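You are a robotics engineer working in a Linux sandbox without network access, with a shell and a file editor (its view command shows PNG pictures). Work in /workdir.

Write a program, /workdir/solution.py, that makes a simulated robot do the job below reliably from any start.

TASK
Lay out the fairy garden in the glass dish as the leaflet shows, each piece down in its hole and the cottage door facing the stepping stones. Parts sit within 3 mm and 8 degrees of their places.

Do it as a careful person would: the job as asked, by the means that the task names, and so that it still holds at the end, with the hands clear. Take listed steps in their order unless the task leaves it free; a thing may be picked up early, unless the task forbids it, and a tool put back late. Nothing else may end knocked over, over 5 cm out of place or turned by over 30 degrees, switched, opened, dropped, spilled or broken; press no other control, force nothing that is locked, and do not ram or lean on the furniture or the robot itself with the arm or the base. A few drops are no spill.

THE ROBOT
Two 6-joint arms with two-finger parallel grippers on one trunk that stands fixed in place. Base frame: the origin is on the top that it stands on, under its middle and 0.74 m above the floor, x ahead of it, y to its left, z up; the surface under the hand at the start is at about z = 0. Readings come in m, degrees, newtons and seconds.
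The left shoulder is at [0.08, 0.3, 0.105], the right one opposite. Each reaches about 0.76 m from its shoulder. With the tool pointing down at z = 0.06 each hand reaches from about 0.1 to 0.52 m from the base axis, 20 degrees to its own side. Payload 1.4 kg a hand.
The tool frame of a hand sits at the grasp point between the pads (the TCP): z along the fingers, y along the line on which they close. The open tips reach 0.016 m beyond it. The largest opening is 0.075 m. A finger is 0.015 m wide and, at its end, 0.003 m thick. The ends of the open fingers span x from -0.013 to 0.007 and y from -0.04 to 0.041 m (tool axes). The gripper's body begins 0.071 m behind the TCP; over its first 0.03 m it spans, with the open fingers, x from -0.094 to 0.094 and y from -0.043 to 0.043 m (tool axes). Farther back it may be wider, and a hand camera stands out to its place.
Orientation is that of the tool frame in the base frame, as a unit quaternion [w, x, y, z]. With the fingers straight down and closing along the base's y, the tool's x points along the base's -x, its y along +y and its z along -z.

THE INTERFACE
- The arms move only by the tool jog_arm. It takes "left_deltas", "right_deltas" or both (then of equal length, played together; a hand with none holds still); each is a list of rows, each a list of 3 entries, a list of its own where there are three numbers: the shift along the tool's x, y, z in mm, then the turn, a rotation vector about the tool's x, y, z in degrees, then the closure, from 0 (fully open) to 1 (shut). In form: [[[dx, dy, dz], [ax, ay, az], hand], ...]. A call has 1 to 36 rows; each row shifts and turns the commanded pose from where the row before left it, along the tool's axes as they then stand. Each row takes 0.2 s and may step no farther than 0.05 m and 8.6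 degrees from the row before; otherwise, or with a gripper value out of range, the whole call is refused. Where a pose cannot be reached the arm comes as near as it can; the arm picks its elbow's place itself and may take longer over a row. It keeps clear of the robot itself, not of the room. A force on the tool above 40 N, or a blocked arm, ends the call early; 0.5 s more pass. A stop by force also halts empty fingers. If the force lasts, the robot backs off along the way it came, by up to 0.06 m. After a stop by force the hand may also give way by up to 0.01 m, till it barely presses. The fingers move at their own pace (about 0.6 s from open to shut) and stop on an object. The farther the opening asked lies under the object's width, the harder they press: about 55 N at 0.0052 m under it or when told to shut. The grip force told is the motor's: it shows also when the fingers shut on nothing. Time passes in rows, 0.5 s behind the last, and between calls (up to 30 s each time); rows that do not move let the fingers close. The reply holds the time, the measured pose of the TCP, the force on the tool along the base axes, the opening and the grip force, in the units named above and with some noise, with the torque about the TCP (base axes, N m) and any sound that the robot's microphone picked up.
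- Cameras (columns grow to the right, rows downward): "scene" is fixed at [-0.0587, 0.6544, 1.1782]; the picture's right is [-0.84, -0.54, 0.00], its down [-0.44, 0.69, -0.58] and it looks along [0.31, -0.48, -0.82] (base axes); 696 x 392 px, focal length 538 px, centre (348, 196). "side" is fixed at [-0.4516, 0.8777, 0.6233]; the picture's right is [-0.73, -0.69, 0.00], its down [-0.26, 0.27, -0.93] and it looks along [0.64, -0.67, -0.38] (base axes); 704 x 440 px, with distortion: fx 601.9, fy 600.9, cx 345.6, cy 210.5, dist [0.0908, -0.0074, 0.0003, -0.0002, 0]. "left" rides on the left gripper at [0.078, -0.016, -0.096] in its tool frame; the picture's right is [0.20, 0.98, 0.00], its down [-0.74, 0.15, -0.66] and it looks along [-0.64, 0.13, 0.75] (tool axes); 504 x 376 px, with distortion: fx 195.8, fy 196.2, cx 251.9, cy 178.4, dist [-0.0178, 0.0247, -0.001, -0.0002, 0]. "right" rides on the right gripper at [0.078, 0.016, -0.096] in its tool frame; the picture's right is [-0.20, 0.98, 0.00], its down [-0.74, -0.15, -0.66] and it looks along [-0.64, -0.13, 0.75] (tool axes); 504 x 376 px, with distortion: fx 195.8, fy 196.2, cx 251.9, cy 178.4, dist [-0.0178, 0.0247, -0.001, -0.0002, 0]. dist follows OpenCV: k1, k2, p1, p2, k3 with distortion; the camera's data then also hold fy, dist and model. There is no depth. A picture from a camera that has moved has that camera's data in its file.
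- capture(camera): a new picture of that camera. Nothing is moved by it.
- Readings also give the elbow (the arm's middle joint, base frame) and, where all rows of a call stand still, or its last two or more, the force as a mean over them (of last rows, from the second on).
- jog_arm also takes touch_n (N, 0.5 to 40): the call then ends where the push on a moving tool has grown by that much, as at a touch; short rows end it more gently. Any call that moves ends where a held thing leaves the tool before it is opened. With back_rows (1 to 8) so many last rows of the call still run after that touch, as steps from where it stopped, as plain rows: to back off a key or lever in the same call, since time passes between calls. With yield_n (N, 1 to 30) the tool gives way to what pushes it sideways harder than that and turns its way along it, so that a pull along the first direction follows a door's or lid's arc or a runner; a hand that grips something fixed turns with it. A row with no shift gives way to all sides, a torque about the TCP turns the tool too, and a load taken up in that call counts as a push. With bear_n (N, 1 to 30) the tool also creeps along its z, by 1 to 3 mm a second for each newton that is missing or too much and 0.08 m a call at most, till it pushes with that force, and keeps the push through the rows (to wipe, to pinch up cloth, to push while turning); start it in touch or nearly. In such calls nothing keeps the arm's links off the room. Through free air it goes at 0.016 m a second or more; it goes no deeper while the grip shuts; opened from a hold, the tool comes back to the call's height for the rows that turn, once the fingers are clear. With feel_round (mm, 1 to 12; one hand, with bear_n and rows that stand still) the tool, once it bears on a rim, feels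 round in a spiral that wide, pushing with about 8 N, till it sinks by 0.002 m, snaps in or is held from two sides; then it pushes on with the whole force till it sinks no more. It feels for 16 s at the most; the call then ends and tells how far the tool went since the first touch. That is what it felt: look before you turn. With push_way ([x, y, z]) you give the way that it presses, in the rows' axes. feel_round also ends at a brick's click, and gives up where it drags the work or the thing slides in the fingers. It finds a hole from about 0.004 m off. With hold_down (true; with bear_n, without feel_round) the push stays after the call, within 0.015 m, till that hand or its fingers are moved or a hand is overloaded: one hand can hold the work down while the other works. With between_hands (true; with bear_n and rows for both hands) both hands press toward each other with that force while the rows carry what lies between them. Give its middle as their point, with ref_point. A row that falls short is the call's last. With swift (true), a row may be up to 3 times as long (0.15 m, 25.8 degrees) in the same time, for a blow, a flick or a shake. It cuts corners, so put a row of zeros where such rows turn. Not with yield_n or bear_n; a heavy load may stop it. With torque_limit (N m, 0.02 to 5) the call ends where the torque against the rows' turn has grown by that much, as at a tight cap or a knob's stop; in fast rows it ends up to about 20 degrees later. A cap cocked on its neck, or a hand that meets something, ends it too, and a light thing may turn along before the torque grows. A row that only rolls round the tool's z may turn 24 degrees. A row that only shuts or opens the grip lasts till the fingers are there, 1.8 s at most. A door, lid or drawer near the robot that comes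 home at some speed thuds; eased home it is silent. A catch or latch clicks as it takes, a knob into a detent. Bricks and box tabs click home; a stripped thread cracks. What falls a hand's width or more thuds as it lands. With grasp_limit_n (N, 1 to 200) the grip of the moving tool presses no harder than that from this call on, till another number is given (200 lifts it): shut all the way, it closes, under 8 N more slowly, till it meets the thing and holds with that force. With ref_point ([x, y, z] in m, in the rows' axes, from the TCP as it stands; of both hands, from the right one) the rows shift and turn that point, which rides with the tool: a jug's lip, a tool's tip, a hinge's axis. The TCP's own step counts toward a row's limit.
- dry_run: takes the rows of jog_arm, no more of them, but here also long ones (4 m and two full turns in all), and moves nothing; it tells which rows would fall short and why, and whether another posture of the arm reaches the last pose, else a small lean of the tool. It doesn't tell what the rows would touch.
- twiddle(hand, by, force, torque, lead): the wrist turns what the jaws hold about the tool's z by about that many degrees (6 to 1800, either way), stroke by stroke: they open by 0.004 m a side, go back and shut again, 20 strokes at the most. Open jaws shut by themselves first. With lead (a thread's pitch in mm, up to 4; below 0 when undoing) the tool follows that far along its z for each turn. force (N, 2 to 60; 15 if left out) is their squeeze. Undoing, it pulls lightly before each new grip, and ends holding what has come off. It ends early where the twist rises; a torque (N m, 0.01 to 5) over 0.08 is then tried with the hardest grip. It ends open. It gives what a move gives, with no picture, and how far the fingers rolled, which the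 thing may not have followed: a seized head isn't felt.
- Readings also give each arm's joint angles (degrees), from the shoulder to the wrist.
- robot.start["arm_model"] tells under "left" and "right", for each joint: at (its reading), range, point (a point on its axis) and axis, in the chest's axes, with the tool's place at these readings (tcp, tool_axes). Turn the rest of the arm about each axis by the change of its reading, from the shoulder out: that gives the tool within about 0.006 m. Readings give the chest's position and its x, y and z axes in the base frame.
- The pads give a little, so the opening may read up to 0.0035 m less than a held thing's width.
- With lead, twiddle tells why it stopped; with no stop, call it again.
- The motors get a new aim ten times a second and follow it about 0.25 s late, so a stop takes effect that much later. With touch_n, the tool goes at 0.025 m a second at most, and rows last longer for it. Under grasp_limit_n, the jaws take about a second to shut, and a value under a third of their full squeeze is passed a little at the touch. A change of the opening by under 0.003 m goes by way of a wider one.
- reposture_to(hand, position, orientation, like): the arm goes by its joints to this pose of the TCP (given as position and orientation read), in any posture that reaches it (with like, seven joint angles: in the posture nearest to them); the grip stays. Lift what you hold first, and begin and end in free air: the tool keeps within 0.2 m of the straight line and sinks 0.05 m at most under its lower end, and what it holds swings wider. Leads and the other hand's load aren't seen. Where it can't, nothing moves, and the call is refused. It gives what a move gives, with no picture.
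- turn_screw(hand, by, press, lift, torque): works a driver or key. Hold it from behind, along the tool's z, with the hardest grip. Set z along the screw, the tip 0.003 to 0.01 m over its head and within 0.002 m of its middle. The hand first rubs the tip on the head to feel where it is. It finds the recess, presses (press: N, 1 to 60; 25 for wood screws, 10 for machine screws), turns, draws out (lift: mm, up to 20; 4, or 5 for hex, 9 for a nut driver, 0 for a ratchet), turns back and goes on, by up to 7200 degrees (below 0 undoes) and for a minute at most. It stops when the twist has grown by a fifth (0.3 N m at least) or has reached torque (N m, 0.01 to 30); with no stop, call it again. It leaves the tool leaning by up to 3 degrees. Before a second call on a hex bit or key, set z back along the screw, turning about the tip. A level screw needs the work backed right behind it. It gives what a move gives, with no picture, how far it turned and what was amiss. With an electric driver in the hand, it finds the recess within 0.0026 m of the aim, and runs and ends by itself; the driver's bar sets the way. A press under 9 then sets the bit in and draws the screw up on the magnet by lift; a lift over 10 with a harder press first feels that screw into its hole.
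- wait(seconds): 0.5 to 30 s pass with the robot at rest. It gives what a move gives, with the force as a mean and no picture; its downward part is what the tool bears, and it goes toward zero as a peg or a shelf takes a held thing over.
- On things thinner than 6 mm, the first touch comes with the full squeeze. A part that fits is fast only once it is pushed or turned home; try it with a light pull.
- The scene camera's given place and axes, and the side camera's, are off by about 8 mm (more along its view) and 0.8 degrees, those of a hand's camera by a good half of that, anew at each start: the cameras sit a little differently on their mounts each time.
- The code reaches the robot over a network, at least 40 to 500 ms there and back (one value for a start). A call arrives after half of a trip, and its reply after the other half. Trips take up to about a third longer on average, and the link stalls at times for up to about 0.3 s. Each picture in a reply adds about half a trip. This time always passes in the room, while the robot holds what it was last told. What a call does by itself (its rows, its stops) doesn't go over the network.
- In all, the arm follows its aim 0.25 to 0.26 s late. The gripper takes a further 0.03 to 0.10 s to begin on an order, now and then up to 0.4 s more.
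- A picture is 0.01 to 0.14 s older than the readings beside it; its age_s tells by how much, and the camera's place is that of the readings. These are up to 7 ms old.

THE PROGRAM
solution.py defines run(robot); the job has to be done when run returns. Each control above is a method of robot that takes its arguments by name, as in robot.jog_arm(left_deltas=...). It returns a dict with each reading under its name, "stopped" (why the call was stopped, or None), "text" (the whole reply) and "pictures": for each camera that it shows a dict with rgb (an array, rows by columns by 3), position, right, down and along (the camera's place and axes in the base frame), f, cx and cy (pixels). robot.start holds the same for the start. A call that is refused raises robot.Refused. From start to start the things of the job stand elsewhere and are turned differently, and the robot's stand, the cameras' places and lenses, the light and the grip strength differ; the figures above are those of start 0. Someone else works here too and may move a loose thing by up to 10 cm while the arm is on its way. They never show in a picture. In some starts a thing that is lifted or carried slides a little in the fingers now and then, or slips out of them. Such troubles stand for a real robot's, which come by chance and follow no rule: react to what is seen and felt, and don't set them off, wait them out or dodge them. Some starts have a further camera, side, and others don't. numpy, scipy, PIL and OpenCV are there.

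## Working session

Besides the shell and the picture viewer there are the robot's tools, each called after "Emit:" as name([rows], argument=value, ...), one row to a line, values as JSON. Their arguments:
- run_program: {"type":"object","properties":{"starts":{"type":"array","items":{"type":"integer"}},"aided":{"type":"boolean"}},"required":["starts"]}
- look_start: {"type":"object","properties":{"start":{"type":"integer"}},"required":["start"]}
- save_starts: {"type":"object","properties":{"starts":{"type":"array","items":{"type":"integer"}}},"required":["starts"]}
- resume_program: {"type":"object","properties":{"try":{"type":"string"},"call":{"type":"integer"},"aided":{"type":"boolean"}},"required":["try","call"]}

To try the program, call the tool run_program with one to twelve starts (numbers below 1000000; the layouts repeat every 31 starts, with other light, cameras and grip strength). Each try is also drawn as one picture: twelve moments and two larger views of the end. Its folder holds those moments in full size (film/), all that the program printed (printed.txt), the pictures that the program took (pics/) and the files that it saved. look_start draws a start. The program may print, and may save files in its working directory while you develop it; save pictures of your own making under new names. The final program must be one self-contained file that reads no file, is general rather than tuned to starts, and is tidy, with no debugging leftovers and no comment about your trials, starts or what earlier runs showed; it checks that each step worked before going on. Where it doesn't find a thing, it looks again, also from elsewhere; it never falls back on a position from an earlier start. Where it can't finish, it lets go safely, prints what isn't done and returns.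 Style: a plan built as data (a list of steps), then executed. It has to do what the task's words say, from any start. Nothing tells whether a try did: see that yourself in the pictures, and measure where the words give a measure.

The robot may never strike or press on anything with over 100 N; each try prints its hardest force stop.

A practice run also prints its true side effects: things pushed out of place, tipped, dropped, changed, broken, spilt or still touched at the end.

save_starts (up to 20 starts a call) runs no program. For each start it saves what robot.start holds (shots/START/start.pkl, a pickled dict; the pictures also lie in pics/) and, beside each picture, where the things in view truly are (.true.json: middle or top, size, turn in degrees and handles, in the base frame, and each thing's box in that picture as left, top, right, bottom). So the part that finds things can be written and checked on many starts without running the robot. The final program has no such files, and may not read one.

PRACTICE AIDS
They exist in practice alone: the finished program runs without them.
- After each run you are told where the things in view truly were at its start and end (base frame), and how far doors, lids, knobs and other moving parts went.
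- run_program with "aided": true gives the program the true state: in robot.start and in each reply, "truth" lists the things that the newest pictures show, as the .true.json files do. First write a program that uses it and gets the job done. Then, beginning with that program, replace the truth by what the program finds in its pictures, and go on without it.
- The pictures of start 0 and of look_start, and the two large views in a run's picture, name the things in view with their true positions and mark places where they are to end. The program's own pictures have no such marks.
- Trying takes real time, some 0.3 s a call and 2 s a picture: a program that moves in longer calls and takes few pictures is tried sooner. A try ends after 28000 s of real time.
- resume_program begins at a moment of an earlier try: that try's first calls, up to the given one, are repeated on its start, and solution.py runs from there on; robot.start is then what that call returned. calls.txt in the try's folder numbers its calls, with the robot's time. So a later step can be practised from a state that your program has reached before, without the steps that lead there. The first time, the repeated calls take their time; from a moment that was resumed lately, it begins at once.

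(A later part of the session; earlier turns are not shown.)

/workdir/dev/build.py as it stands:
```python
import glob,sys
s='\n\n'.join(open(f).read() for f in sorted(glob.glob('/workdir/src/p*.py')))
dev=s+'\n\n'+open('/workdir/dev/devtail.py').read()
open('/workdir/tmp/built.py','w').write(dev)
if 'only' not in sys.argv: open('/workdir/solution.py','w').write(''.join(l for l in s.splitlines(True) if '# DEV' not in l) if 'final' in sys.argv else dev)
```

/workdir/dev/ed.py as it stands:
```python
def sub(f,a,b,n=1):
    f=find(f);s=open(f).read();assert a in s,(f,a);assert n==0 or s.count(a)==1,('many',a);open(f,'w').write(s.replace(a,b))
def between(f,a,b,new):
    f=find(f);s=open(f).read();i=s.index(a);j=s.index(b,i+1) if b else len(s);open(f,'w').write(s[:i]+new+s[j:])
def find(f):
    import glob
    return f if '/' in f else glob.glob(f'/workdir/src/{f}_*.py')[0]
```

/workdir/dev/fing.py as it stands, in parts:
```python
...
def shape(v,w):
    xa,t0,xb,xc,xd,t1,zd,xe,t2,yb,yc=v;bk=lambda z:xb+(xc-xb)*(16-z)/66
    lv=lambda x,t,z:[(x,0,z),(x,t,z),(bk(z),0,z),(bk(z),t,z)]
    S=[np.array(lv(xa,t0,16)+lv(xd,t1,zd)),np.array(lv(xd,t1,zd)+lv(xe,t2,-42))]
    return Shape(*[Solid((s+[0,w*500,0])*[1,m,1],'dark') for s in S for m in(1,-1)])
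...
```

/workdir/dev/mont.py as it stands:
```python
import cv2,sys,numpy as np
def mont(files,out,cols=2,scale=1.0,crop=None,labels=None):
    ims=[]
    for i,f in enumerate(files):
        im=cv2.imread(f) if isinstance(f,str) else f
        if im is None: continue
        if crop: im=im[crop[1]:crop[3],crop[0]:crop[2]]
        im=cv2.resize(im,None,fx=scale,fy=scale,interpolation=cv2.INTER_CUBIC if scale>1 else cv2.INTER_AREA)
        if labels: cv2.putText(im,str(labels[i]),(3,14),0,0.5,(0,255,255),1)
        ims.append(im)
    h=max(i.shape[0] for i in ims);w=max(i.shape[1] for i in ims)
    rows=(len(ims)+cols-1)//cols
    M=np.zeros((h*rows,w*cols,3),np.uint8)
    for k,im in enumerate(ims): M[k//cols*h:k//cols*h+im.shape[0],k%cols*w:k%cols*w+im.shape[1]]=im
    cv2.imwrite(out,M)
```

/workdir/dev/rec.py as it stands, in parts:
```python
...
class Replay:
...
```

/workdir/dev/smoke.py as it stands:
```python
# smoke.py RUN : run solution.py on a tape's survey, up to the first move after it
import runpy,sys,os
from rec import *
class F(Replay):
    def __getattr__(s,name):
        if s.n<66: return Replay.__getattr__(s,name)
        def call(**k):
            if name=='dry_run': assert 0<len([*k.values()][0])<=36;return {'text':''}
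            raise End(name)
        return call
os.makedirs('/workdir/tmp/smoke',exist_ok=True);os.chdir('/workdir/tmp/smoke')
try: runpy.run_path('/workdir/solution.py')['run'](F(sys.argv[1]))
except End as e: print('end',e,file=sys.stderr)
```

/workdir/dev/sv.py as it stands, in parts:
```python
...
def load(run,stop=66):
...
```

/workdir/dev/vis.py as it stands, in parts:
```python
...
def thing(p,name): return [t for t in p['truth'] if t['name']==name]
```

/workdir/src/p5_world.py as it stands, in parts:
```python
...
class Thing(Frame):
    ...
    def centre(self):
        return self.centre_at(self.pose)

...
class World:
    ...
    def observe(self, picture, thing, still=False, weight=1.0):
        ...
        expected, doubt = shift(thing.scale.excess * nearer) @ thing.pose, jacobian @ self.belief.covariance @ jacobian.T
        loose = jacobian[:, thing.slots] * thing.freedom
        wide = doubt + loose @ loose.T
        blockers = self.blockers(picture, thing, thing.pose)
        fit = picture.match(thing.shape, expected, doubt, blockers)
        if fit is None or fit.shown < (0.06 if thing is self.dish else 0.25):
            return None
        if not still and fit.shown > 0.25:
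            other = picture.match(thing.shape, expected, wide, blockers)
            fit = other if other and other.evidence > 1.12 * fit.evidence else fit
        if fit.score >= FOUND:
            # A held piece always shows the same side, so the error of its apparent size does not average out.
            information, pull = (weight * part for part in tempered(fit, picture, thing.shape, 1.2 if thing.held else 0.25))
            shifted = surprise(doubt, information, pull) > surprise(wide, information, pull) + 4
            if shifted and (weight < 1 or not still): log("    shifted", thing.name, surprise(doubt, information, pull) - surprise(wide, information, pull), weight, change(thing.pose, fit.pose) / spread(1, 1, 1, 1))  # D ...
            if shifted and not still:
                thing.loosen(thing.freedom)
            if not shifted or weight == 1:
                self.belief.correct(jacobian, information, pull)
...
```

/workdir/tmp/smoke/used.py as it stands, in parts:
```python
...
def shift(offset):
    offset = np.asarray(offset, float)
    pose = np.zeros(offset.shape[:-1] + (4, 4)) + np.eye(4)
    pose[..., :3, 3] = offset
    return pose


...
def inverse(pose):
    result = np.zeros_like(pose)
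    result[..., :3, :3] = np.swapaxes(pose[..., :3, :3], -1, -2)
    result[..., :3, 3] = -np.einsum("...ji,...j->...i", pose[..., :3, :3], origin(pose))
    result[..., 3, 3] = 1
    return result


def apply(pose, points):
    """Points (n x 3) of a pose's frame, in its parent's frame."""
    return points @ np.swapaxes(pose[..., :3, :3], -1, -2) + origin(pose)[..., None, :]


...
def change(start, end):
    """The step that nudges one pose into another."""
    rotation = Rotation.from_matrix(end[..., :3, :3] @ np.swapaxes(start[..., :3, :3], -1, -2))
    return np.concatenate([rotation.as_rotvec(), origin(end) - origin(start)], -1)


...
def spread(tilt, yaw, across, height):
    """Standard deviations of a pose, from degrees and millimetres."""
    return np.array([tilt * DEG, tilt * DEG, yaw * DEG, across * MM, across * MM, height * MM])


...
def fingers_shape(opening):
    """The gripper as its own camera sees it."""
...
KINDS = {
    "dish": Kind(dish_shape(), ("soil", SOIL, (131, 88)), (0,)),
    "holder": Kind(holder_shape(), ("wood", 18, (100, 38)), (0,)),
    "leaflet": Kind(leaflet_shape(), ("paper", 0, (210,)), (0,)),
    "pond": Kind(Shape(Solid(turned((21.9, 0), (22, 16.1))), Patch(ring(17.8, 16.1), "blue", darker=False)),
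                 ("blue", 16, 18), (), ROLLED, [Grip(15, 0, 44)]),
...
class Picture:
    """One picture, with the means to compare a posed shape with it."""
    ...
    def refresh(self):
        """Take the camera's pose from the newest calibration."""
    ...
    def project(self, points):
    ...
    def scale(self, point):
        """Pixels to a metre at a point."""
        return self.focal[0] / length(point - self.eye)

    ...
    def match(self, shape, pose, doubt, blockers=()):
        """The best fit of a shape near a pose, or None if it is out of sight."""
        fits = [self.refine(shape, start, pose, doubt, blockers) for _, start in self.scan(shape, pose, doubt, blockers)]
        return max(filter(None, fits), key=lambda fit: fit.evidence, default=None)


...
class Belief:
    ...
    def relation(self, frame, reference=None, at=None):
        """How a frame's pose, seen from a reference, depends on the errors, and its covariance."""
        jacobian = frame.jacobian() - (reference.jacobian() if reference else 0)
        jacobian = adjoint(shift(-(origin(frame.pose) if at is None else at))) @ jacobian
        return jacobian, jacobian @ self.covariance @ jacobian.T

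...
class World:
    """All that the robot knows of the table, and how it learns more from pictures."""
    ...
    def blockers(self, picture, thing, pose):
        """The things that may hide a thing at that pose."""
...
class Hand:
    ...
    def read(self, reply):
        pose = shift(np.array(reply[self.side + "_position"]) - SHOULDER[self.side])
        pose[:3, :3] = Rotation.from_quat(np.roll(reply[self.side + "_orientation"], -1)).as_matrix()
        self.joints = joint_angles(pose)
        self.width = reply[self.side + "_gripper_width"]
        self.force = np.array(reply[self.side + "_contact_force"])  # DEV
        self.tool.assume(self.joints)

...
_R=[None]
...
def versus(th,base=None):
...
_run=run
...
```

```bash
cd /workdir/dev; cat > heldset.py <<'E'
# heldset.py RUN... : record every look at a held piece
import sys,types,io,contextlib,pickle,numpy as np
from rec import *
for run in sys.argv[1:]:
    m=sys.modules['used']=types.ModuleType('used');exec(compile(open(f'/workdir/runs/{run}/used.py').read(),'used','exec'),m.__dict__)
    R=Replay(run);m._R[0]=R;out=[];obs=m.World.observe
    def o(s,p,t,still=False,weight=1.0):
        if t.held:
            p.refresh();J=s.belief.relation(t,p.camera)[0];n=p.eye-t.centre;J[3:,t.scale.slots]=n[:,None]
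            L=J[:,t.slots]*t.freedom
            out.append(dict(run=run,n=R.n,name=t.name,data=list(R.last['pictures'].values())[0],cam=p.pose,tool=p.blockers[1][1],fingers=round(2e3*abs(p.fingers.corners[:,1]).min()),pose=m.shift(t.scale.excess*n)@t.pose,doubt=J@s.belief.covariance@J.T,loose=L,still=still,vs=m.versus(t)))
        return obs(s,p,t,still,weight)
    m.World.observe=o
    try:
        with contextlib.redirect_stdout(io.StringIO()): m._run(R)
    except End as e: print(e)
    pickle.dump(out,open(f'/workdir/tmp/held_{run}.pkl','wb'));print(run,len(out),flush=True)
E
R=$(cd ../runs; ls -d 039*); (timeout 575 python heldset.py $(echo "$R" | sed -n '1~2p') & timeout 575 python heldset.py $(echo "$R" | sed -n '2~2p'); wait); sed -n 140,170p ../src/p2_*
```

```text
039_start125 34
039_start137 36
039_start138 33
039_start141 38
039_start143 36
039_start150 33
039_start154 31
039_start146 28
039_start160 30
039_start152 58
        self.spots = joined([part.spots(step * MM) for part in parts if part.paint])
        corners = np.vstack([solid.corners for solid in self.solids])
        self.corners = corners[ConvexHull(corners).vertices]
        self.centre = (corners.min(0) + corners.max(0)) / 2
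        self.radius = length(corners - self.centre).max()
        self.rough = rough + (self.radius / 0.16) ** 6


# Cross sections of a finger: z, front x, back x, and inner and outer y from the pad.
FINGER = np.array([(16, 5.5, -7.5, -0.2, 2.7), (-10.5, 5.4, -31.1, 1.2, 7.5),
                   (-42, 5.5, -59.1, 2.8, 20.5), (-66, 5.5, -80, 4, 25)])


@lru_cache
def fingers_shape(opening):
    """The gripper as its own camera sees it."""
    parts = [Solid(box(45, 50, -120, -64, x=-40), trust=0)]
    for side in (1, -1):
        cuts = np.array([[(x, side * (y + opening / 2), z) for x in (front, back) for y in (inner, outer)]
                         for z, front, back, inner, outer in FINGER])
        parts += [Solid(np.vstack(pair), "dark", trust=0) for pair in itertools.pairwise(cuts)]
        parts.append(Stroke([cuts[2, 2], cuts[0, 2], cuts[0, 0], *cuts[:3, 1]], (1, 0, 0)))
    return Shape(*parts)


# The arms' bases and the mast's foot, which hide what stands behind them.
ROBOT_STANDS = Shape(*(Solid(turned((radius, 0), (radius, height)) + (x, y, 0), "dark")
                       for x, y, radius, height in ((60, 300, 35, 120), (60, -300, 35, 120), (0, 0, 48, 45), (0, 0, 38, 90))),
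                     step=20)
```

```bash
cd /workdir/dev; cat > heldev.py <<'E'
from core import *
import glob,types
EV=[e for f in sorted(glob.glob('/workdir/tmp/held_*.pkl')) for e in pickle.load(open(f,'rb'))]
def pic(e):
    p=Picture(e['data'],types.SimpleNamespace(pose=e['cam']));p.fingers=fingers_shape(e['fingers']);p.blockers.append((p.fingers,e['tool']));return p
E
cat > _t.py <<'E'
from heldev import *
E=[e for e in EV if e['name']=='fence' and not e['still']]
E=[e for e in E if not('152' in e['run'] and 520<e['n']<800)]
print(len(E));o=[]
for e in E[:32]:
    p=pic(e);c=p.project(apply(e['pose'],KINDS['fence'].shape.centre[None]))[0]
    im=cv2.resize(cv2.getRectSubPix(p.rgb[...,::-1].copy(),(110,80),tuple(c)),None,fx=2.2,fy=2.2,interpolation=2);cv2.putText(im,f"{e['run'][9:]} {e['n']}",(0,12),0,.45,(0,255,255));o.append(im)
while len(o)%7: o.append(0*o[0])
cv2.imwrite('../tmp/v.png',np.vstack([np.hstack(o[i:i+7]) for i in range(0,len(o),7)]))
E
python _t.py
```

```text
31
```

View /workdir/tmp/v.png

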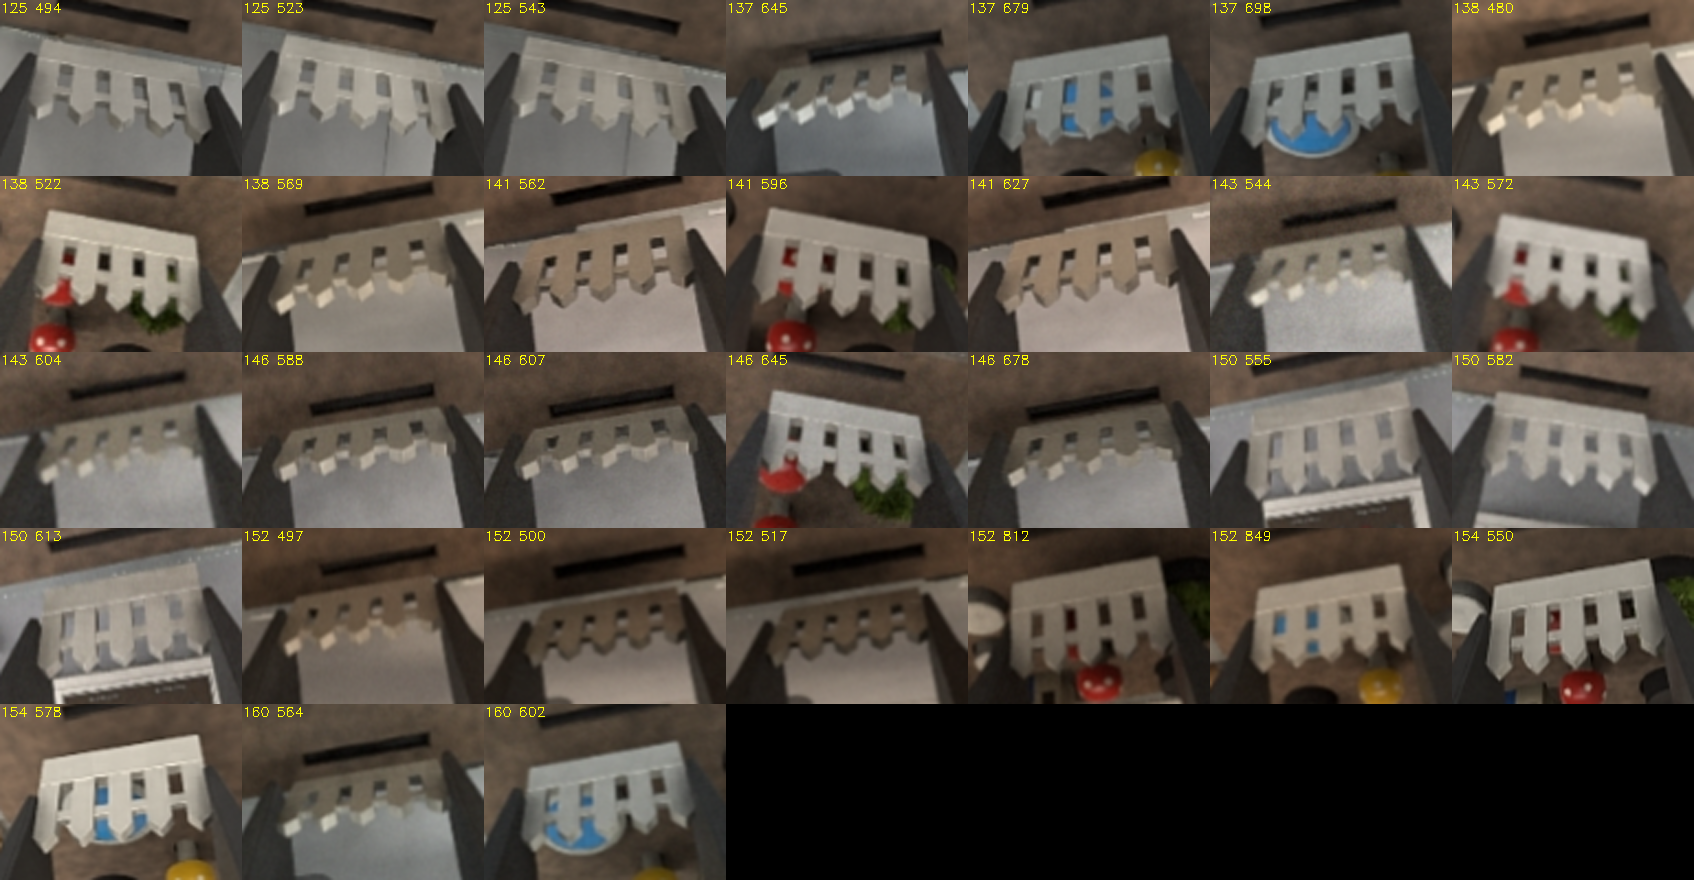

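```bash
cd /workdir/dev; cat > _t.py <<'E'
from heldev import *
np.set_printoptions(precision=1,suppress=True)
for e in EV:
    if e['still'] and not('152' in e['run'] and 497<e['n']<520): continue
    p=pic(e);sh=KINDS[e['name']].shape;wide=e['doubt']+e['loose']@e['loose'].T
    if '152' in e['run'] and e['n']==497: g=inverse(e['tool'])@e['pose']
    a=p.match(sh,e['pose'],e['doubt']);b=p.match(sh,e['pose'],wide)
    x=''
    if '152' in e['run'] and 497<e['n']<700: c=p.match(sh,e['tool']@g,e['doubt']);x=f'gripped {c.score:.2f} {c.evidence:.2f}'
    if a and b and (b.evidence>1.07*a.evidence or x): print(e['run'][9:],e['n'],e['name'],f'{a.score:.2f} {a.evidence:.2f} -> {b.score:.2f} {b.evidence:.2f}',change(e['pose'],b.pose)/spread(1,1,1,1),e['vs'][5:-10],x)
E
python _t.py | sed -E 's/ +/ /g'
```

```text
125 328 red toadstool 0.65 1.98 -> 0.71 2.16 [ 2.8 1.3 0. -0.8 1.2 1.2] [ 3.9 -2.5 0.5] tilt 0/2 
125 441 moss 0.42 1.33 -> 0.51 1.59 [-1.2 -2.1 -1.1 5.9 -0.6 1.6] [ 4.3 -1.2 -3.6] tilt 0/0 
137 250 roof 0.59 2.59 -> 0.59 2.90 [-0.5 -7. 0.7 1.6 -0.2 1.3] [ 5.6 0.1 -0.2] tilt 1/1 
138 349 red toadstool 0.54 1.48 -> 0.58 1.59 [ 0.2 0.6 0.2 0.2 0.9 -0.2] [-2.6 0.7 -1.0] tilt 1/1 
141 87 pond 0.45 3.09 -> 0.74 4.81 [-19.1 -15.8 -0.1 1.7 -2.2 1. ] [0.6 7.8 0.1] tilt 1/22 
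141 281 chimney 0.38 1.91 -> 0.44 2.04 [ 2.2 11.2 -0.8 1.2 -0.5 -2.2] [ 0.6 7.2 -1.1] tilt 1/1 
143 240 chimney 0.41 2.00 -> 0.44 2.15 [-1.6 5.7 -0.3 4.2 -0.3 -4.1] [-1.8 0.2 -0.1] tilt 1/1 
143 394 fern 0.38 0.95 -> 0.54 1.41 [ 0.2 10.9 -0.1 4.6 0.5 -1.3] [-12.5 0.3 0.1] tilt 1/10 
143 429 fern 0.27 0.40 -> 0.41 0.47 [-8.5 3.4 -0.1 0.3 -0. -2. ] [-0.9 -0.1 -1.6] tilt 0/1 
143 544 fence 0.43 2.94 -> 0.42 3.18 [ -0.2 -12.1 0.7 6.4 0.3 -1.4] [-4.1 -0.8 -0.3] tilt 1/1 
150 217 cottage 0.19 1.10 -> 0.63 3.58 [ -0.6 0.7 -0.1 0.2 -0.1 -11.3] [-1.2 2.5 12.0] tilt 1/1 
150 389 red toadstool 0.55 1.72 -> 0.59 1.87 [-0.7 -1.6 -0. -0.9 1.1 2.8] [3.1 1.8 0.7] tilt 1/1 
152 171 cottage 0.50 2.45 -> 0.50 2.90 [-0.1 0.6 0.2 -0.4 1.2 0.7] [-2.4 0.6 -0.4] tilt 1/1 
152 500 fence 0.39 2.95 -> 0.39 2.95 [ 0.6 -0.5 -0.4 0.9 -0.1 1.3] [-2.6 1.9 -3.5] tilt 1/10 gripped 0.44 3.06
152 502 fence 0.37 2.86 -> 0.38 2.90 [ 0.3 -1.1 -0.1 0.8 -0.1 0.5] [-1.1 1.9 -2.5] tilt 0/11 gripped 0.41 2.84
152 510 fence 0.37 2.84 -> 0.37 2.86 [ 0.1 -0.6 -0.2 0.2 -0.1 0. ] [-1.5 1.6 -2.3] tilt 1/11 gripped 0.40 2.75
152 517 fence 0.38 2.89 -> 0.38 2.89 [ 0.3 -0.1 -0.1 -0.3 0.1 -0.2] [-1.1 1.5 -1.9] tilt 1/11 gripped 0.43 2.97
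152 519 fence 0.33 2.57 -> 0.35 2.82 [ 0.1 -11.2 -0.5 3.5 0. 0.2] [-0.7 2.1 -1.8] tilt 1/11 gripped 0.39 2.72
152 573 fence 0.36 2.69 -> 0.38 2.98 [-0.5 -6.3 0.4 2.5 -0.1 -0.7] [-0.5 1.5 -1.5] tilt 1/11 gripped 0.40 2.77
152 644 fence 0.40 3.09 -> 0.42 3.22 [-0.2 -1.8 -1.1 -0.2 0. -1.3] [-0.3 1.4 -2.0] tilt 1/12 gripped 0.44 3.05
152 659 fence 0.44 3.34 -> 0.44 3.37 [ 0.1 0.9 -0. -0.9 0.1 -0.5] [-1.1 0.7 -1.3] tilt 0/11 gripped 0.43 3.01
154 260 yellow toadstool 0.57 1.39 -> 0.60 1.53 [3.5 0.3 0. 0.1 1.8 2.4] [-6.2 0.3 -0.3] tilt 1/1 
160 348 yellow toadstool 0.33 1.04 -> 0.37 1.23 [ 3.4 -0. -0.1 0.4 3.1 2. ] [-0.8 -2.3 -0.5] tilt 1/1 
160 564 fence 0.46 3.07 -> 0.46 3.31 [-0.5 -9.2 -0. 4.2 -0.1 -0.1] [ 1.5 -3.4 0.8] tilt 1/1 
```

```bash
cd /workdir/dev; cat > _e.py <<'E'
from ed import *
sub('p5','''            other = picture.match(thing.shape, expected, wide, blockers)
            fit = other if other and other.evidence > 1.12 * fit.evidence else fit
''','''            other, margin = picture.match(thing.shape, expected, wide, blockers), 1 + 0.12 * min(thing.shape.rough, 1.5)
            fit = other if other and other.evidence > margin * fit.evidence and other.score > margin * fit.score else fit
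''')
E
python _e.py; ./lg 039_start156 128 190 'DRY|hover|regained|sight' 170; ./lg 039_start161 490 530 'DRY|hover|regained|sight' 170
```

```text
128 down 0 [0 0.1 -0.1 -0.4 0.2 -0.1] | err [4.5 0 -0.5] tilt 0/0 foot 0
131 held 22.70 [0 -0.1 0 -1.7 0 -0.8] | err [5.9 -0.1 -0.5] tilt 0/0 foot 0
135 watch [60.2 68.8] [0.1 0.9 0 -1.3 0.5 -0.8] | err [0.9 3.5 -0.0] tilt 2/1 foot 08
137 watch [63.4 67.5] [0 0.3 0 0 0.1 -0.1] | err [0.2 3.4 -0.5] tilt 1/0 foot 056
141 landed 0 0.7 of 1.6 [-0.7 0.2 0.1 -1.4 -4.2 -5.4] [-2.8 -2.0 10.3] | err [0.7 3.1 -0.1] tilt 1/2 foot 049
144 watch [62.4 66.6] [0.1 0.2 0 0 0 -0.1] | err [0.5 3.6 -0.5] tilt 0/1 foot 056
149 landed 1 1.0 of 1.5 [-1.2 0.2 0.2 -1.5 -3.8 -5.2] [-0.2 -2.9 10.7] | err [1.8 2.6 -0.3] tilt 1/3 foot 049
Setback: the stone can't be set down the way it is held.
153 watch [56.4 nan] [0.2 0.3 0 0.2 0 0.1] | err [4.1 -0.6 -1.2] tilt 1/1 foot 034
155 watch [57.2 nan] [0 0.1 0 -0.1 0 -0.1] | err [3.7 -0.1 -0.3] tilt 0/2 foot 008
158 landed 0 0.5 of 0 [-0.4 0.6 0 -2.9 -1.0 0.4] [-0.3 -1.4 8.4] | err [3.8 -1.0 -0.9] tilt 1/2 foot 0
162 verify 0.43 False | err [1.1 -2.6 -0.5] tilt 0/0 foot 0
162 ROUTE stone left cost 5.5 tilt 5 width 24 gate stone [31.4 34.0 83.5 63.5 -4.9 -58.9]
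172 down 0 [0 -0.4 -0.1 3.5 1.0 1.7] | err [1.3 -2.1 -0.5] tilt 0/0 foot 0
176 down 1 [0.2 -0.3 0.1 2.7 1.3 -0.7] | err [1.3 -2.1 -0.5] tilt 0/0 foot 0
179 held 22.70 [0 -0.3 0 -2.9 0 -0.1] | err [1.7 -2.2 -0.5] tilt 1/1 foot 0
183 watch [66.5 76.4] [0.1 -2.2 0 -0.5 0.3 -0.3] | err [0.3 1.0 0.7] tilt 1/1 foot 076
185 watch [73.6 70.0] [0.1 -0.7 0 -0.1 -0.1 -0.0] | err [0.6 0.4 0.4] tilt 1/2 foot 054
188 landed 0 5.1 of 6.0 [-0.1 -0.1 -0.1 -1.0 -0.4 -0.9] [-0.3 3.0 11.3] | err [0.3 0.4 0.4] tilt 0/3 foot 044
493 down 0 [0.3 -0.1 -0.1 0.6 0.6 -0.7] | err [-3.1 7.6 -0.5] tilt 0/0 foot 011
496 held 50.80 [0 -0.4 0 -1.9 0 0.9] | err [1.5 6.6 -0.5] tilt 0/1 foot 011
500 shifted fence 24.39 1.00 [7.2 -5.1 -2.6 2.8 -0.5 -5.6]
500 watch [36.6 86.7] [6.1 5.2 4.3 1.6 0.6 5.6] | err [1.0 0.7 -4.5] tilt 10/2 foot 077
Setback: the fence can't be set down the way it is held.
503 shifted fence 30.84 1.00 [-5.0 2.7 2.3 -0.8 -1.4 5.7]
503 watch [44.9 85.6] [-4.4 -2.6 -3.5 -2.7 1.6 -1.4] | err [-1.0 -0.5 -3.5] tilt 7/9 foot 078
506 watch [50.6 87.1] [-0.6 -1.9 0 -0.1 0.5 -1.8] | err [-0.4 0.1 -1.6] tilt 3/4 foot 079
508 watch [55.3 89.8] [-0.3 -0.5 -0.1 0.2 0.2 -0.5] | err [-0.9 0 -1.9] tilt 1/1 foot 058
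513 landed 0 12.9 of 10.0 [-0.3 0 -0.1 -0.5 -1.0 2.9] [-1.3 2.0 7.2] | err [0.8 -0.4 -3.3] tilt 0/1 foot 04
517 verify 0.62 False | err [-1.0 -0.9 -0.4] tilt 0/0 foot 04
517 ROUTE fence left cost 1.7 tilt 10 width 52 left fence [-52.8 7.7 107.1 59.6 -4.6 -59.4]
527 down 0 [0.2 0.1 0.4 0.1 0.6 -0.6] | err [-5.1 6.2 -0.2] tilt 0/0 foot 04
530 held 51.10 [0 -0.2 0 -1.4 0 -1.0] | err [-5.1 6.2 -0.2] tilt 0/0 foot 04
```

```bash
cd /workdir/dev; grep -E "ROUTE (stone|pond)|landed" ../runs/039_start156/out.txt | head -9 | cut -c1-110;  grep -E "ROUTE (stone|pond)|landed" ../runs/039_start125/out.txt | head -8 | cut -c1-110; grep -h "landed" ../runs/039*/out.txt | awk '$6<4.5 && $6>0 {print $3,$4,$6}' | tr '\n' ';'
```

```text
66 ROUTE pond left cost 7.9 tilt 10 width 44 pond [  62.4   56.0   48.5   76.7    9.0 -102.9]
86    landed 0 5.0 of 6.0 [-0.5  0.4 -0.1 -1.0 -1.2 -1.0] [1.4 3.1 9.7] | err [ 0.8  2.1 -0.0] tilt 1/0 foot 0
93 ROUTE stone left cost 4.2 tilt 15 width 24 door stone [  76.7   57.5   46.4   74.7   13.5 -107.2]
113    landed 0 4.5 of 5.7 [-0.4 -0.4  0.2 -0.6 -1.7 -1.5] [2.1 1.4 9.6] | err [ 0.7  1.3 -1.0] tilt 1/2 foot 
120 ROUTE stone left cost 10.3 tilt 35 width 24 gate stone [63.5 58.4 45.3 45.0 -7.2 -8.1]
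141    landed 0 0.7 of 1.6 [-0.7  0.2  0.1 -1.4 -4.2 -5.4] [-2.8 -2.0 10.3] | err [ 0.7  3.1 -0.1] tilt 1/2 fo
149    landed 1 1.0 of 1.5 [-1.2  0.2  0.2 -1.5 -3.8 -5.2] [-0.2 -2.9 10.7] | err [ 1.8  2.6 -0.3] tilt 1/3 fo
158    landed 0 0.5 of 0.0 [-0.4  0.6  0.0 -2.9 -1.0  0.4] [-0.3 -1.4  8.4] | err [ 3.8 -1.0 -0.9] tilt 1/2 fo
162 ROUTE stone left cost 5.5 tilt 5 width 24 gate stone [ 31.4  34.0  83.5  63.5  -4.9 -58.9]
66 ROUTE pond left cost 6.9 tilt 10 width 44 pond [  62.2   52.2   55.4   72.5    8.7 -109.7]
89    landed 0 6.1 of 6.0 [-0.3  0.3  0.2 -0.1 -2.1  0.1] [-2.2  2.4  9.6] | err [ 0.9  2.8 -0.1] tilt 0/1 foo
96 ROUTE stone left cost 4.0 tilt 15 width 24 door stone [ 58.8  56.8  47.8  74.1 -15.7 109.4]
118    landed 0 4.5 of 5.0 [-0.7  0.1  0.4 -1.1 -2.3 -1.5] [3.5 3.3 9.7] | err [ 1.1  2.8 -1.0] tilt 1/2 foot 
125 ROUTE stone left cost 10.1 tilt 35 width 24 gate stone [63.6 57.6 46.8 44.0 -5.8 -6.1]
146    landed 0 2.5 of 2.8 [-1.3  0.5 -0.1 -1.6 -2.5 -3.7] [-3.1 -2.1  9.2] | err [0.7 2.4 0.2] tilt 1/2 foot 
173    landed 0 8.7 of 8.0 [-0.3 -0.1 -0.2 -0.8 -1.1  0.7] [ 0.8  0.9 10.1] | err [ 1.1  1.6 -0.6] tilt 0/1 fo
201    landed 0 0.9 of 9.0 [-0.1 -0.2 -0.1 -0.0  0.7 -8.1] [ 1.3  2.9 13.7] | err [ 0.1  1.6 -1.1] tilt 0/1 fo
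0 2.5 2.8;0 3.4 4.0;0 11.1 4.4;0 0.7 1.6;1 1.0 1.5;
```

```bash
cd /workdir; python dev/build.py; cd dev; python smoke.py 039_start146; tail -1 ../tmp/smoke/out.txt | cut -c1-200
```

```text
66 ROUTE pond left cost 0.0 tilt 0 width 44 pond [21.1 37.9 77.2 63.3  0.5  3.6]
end jog_arm
```

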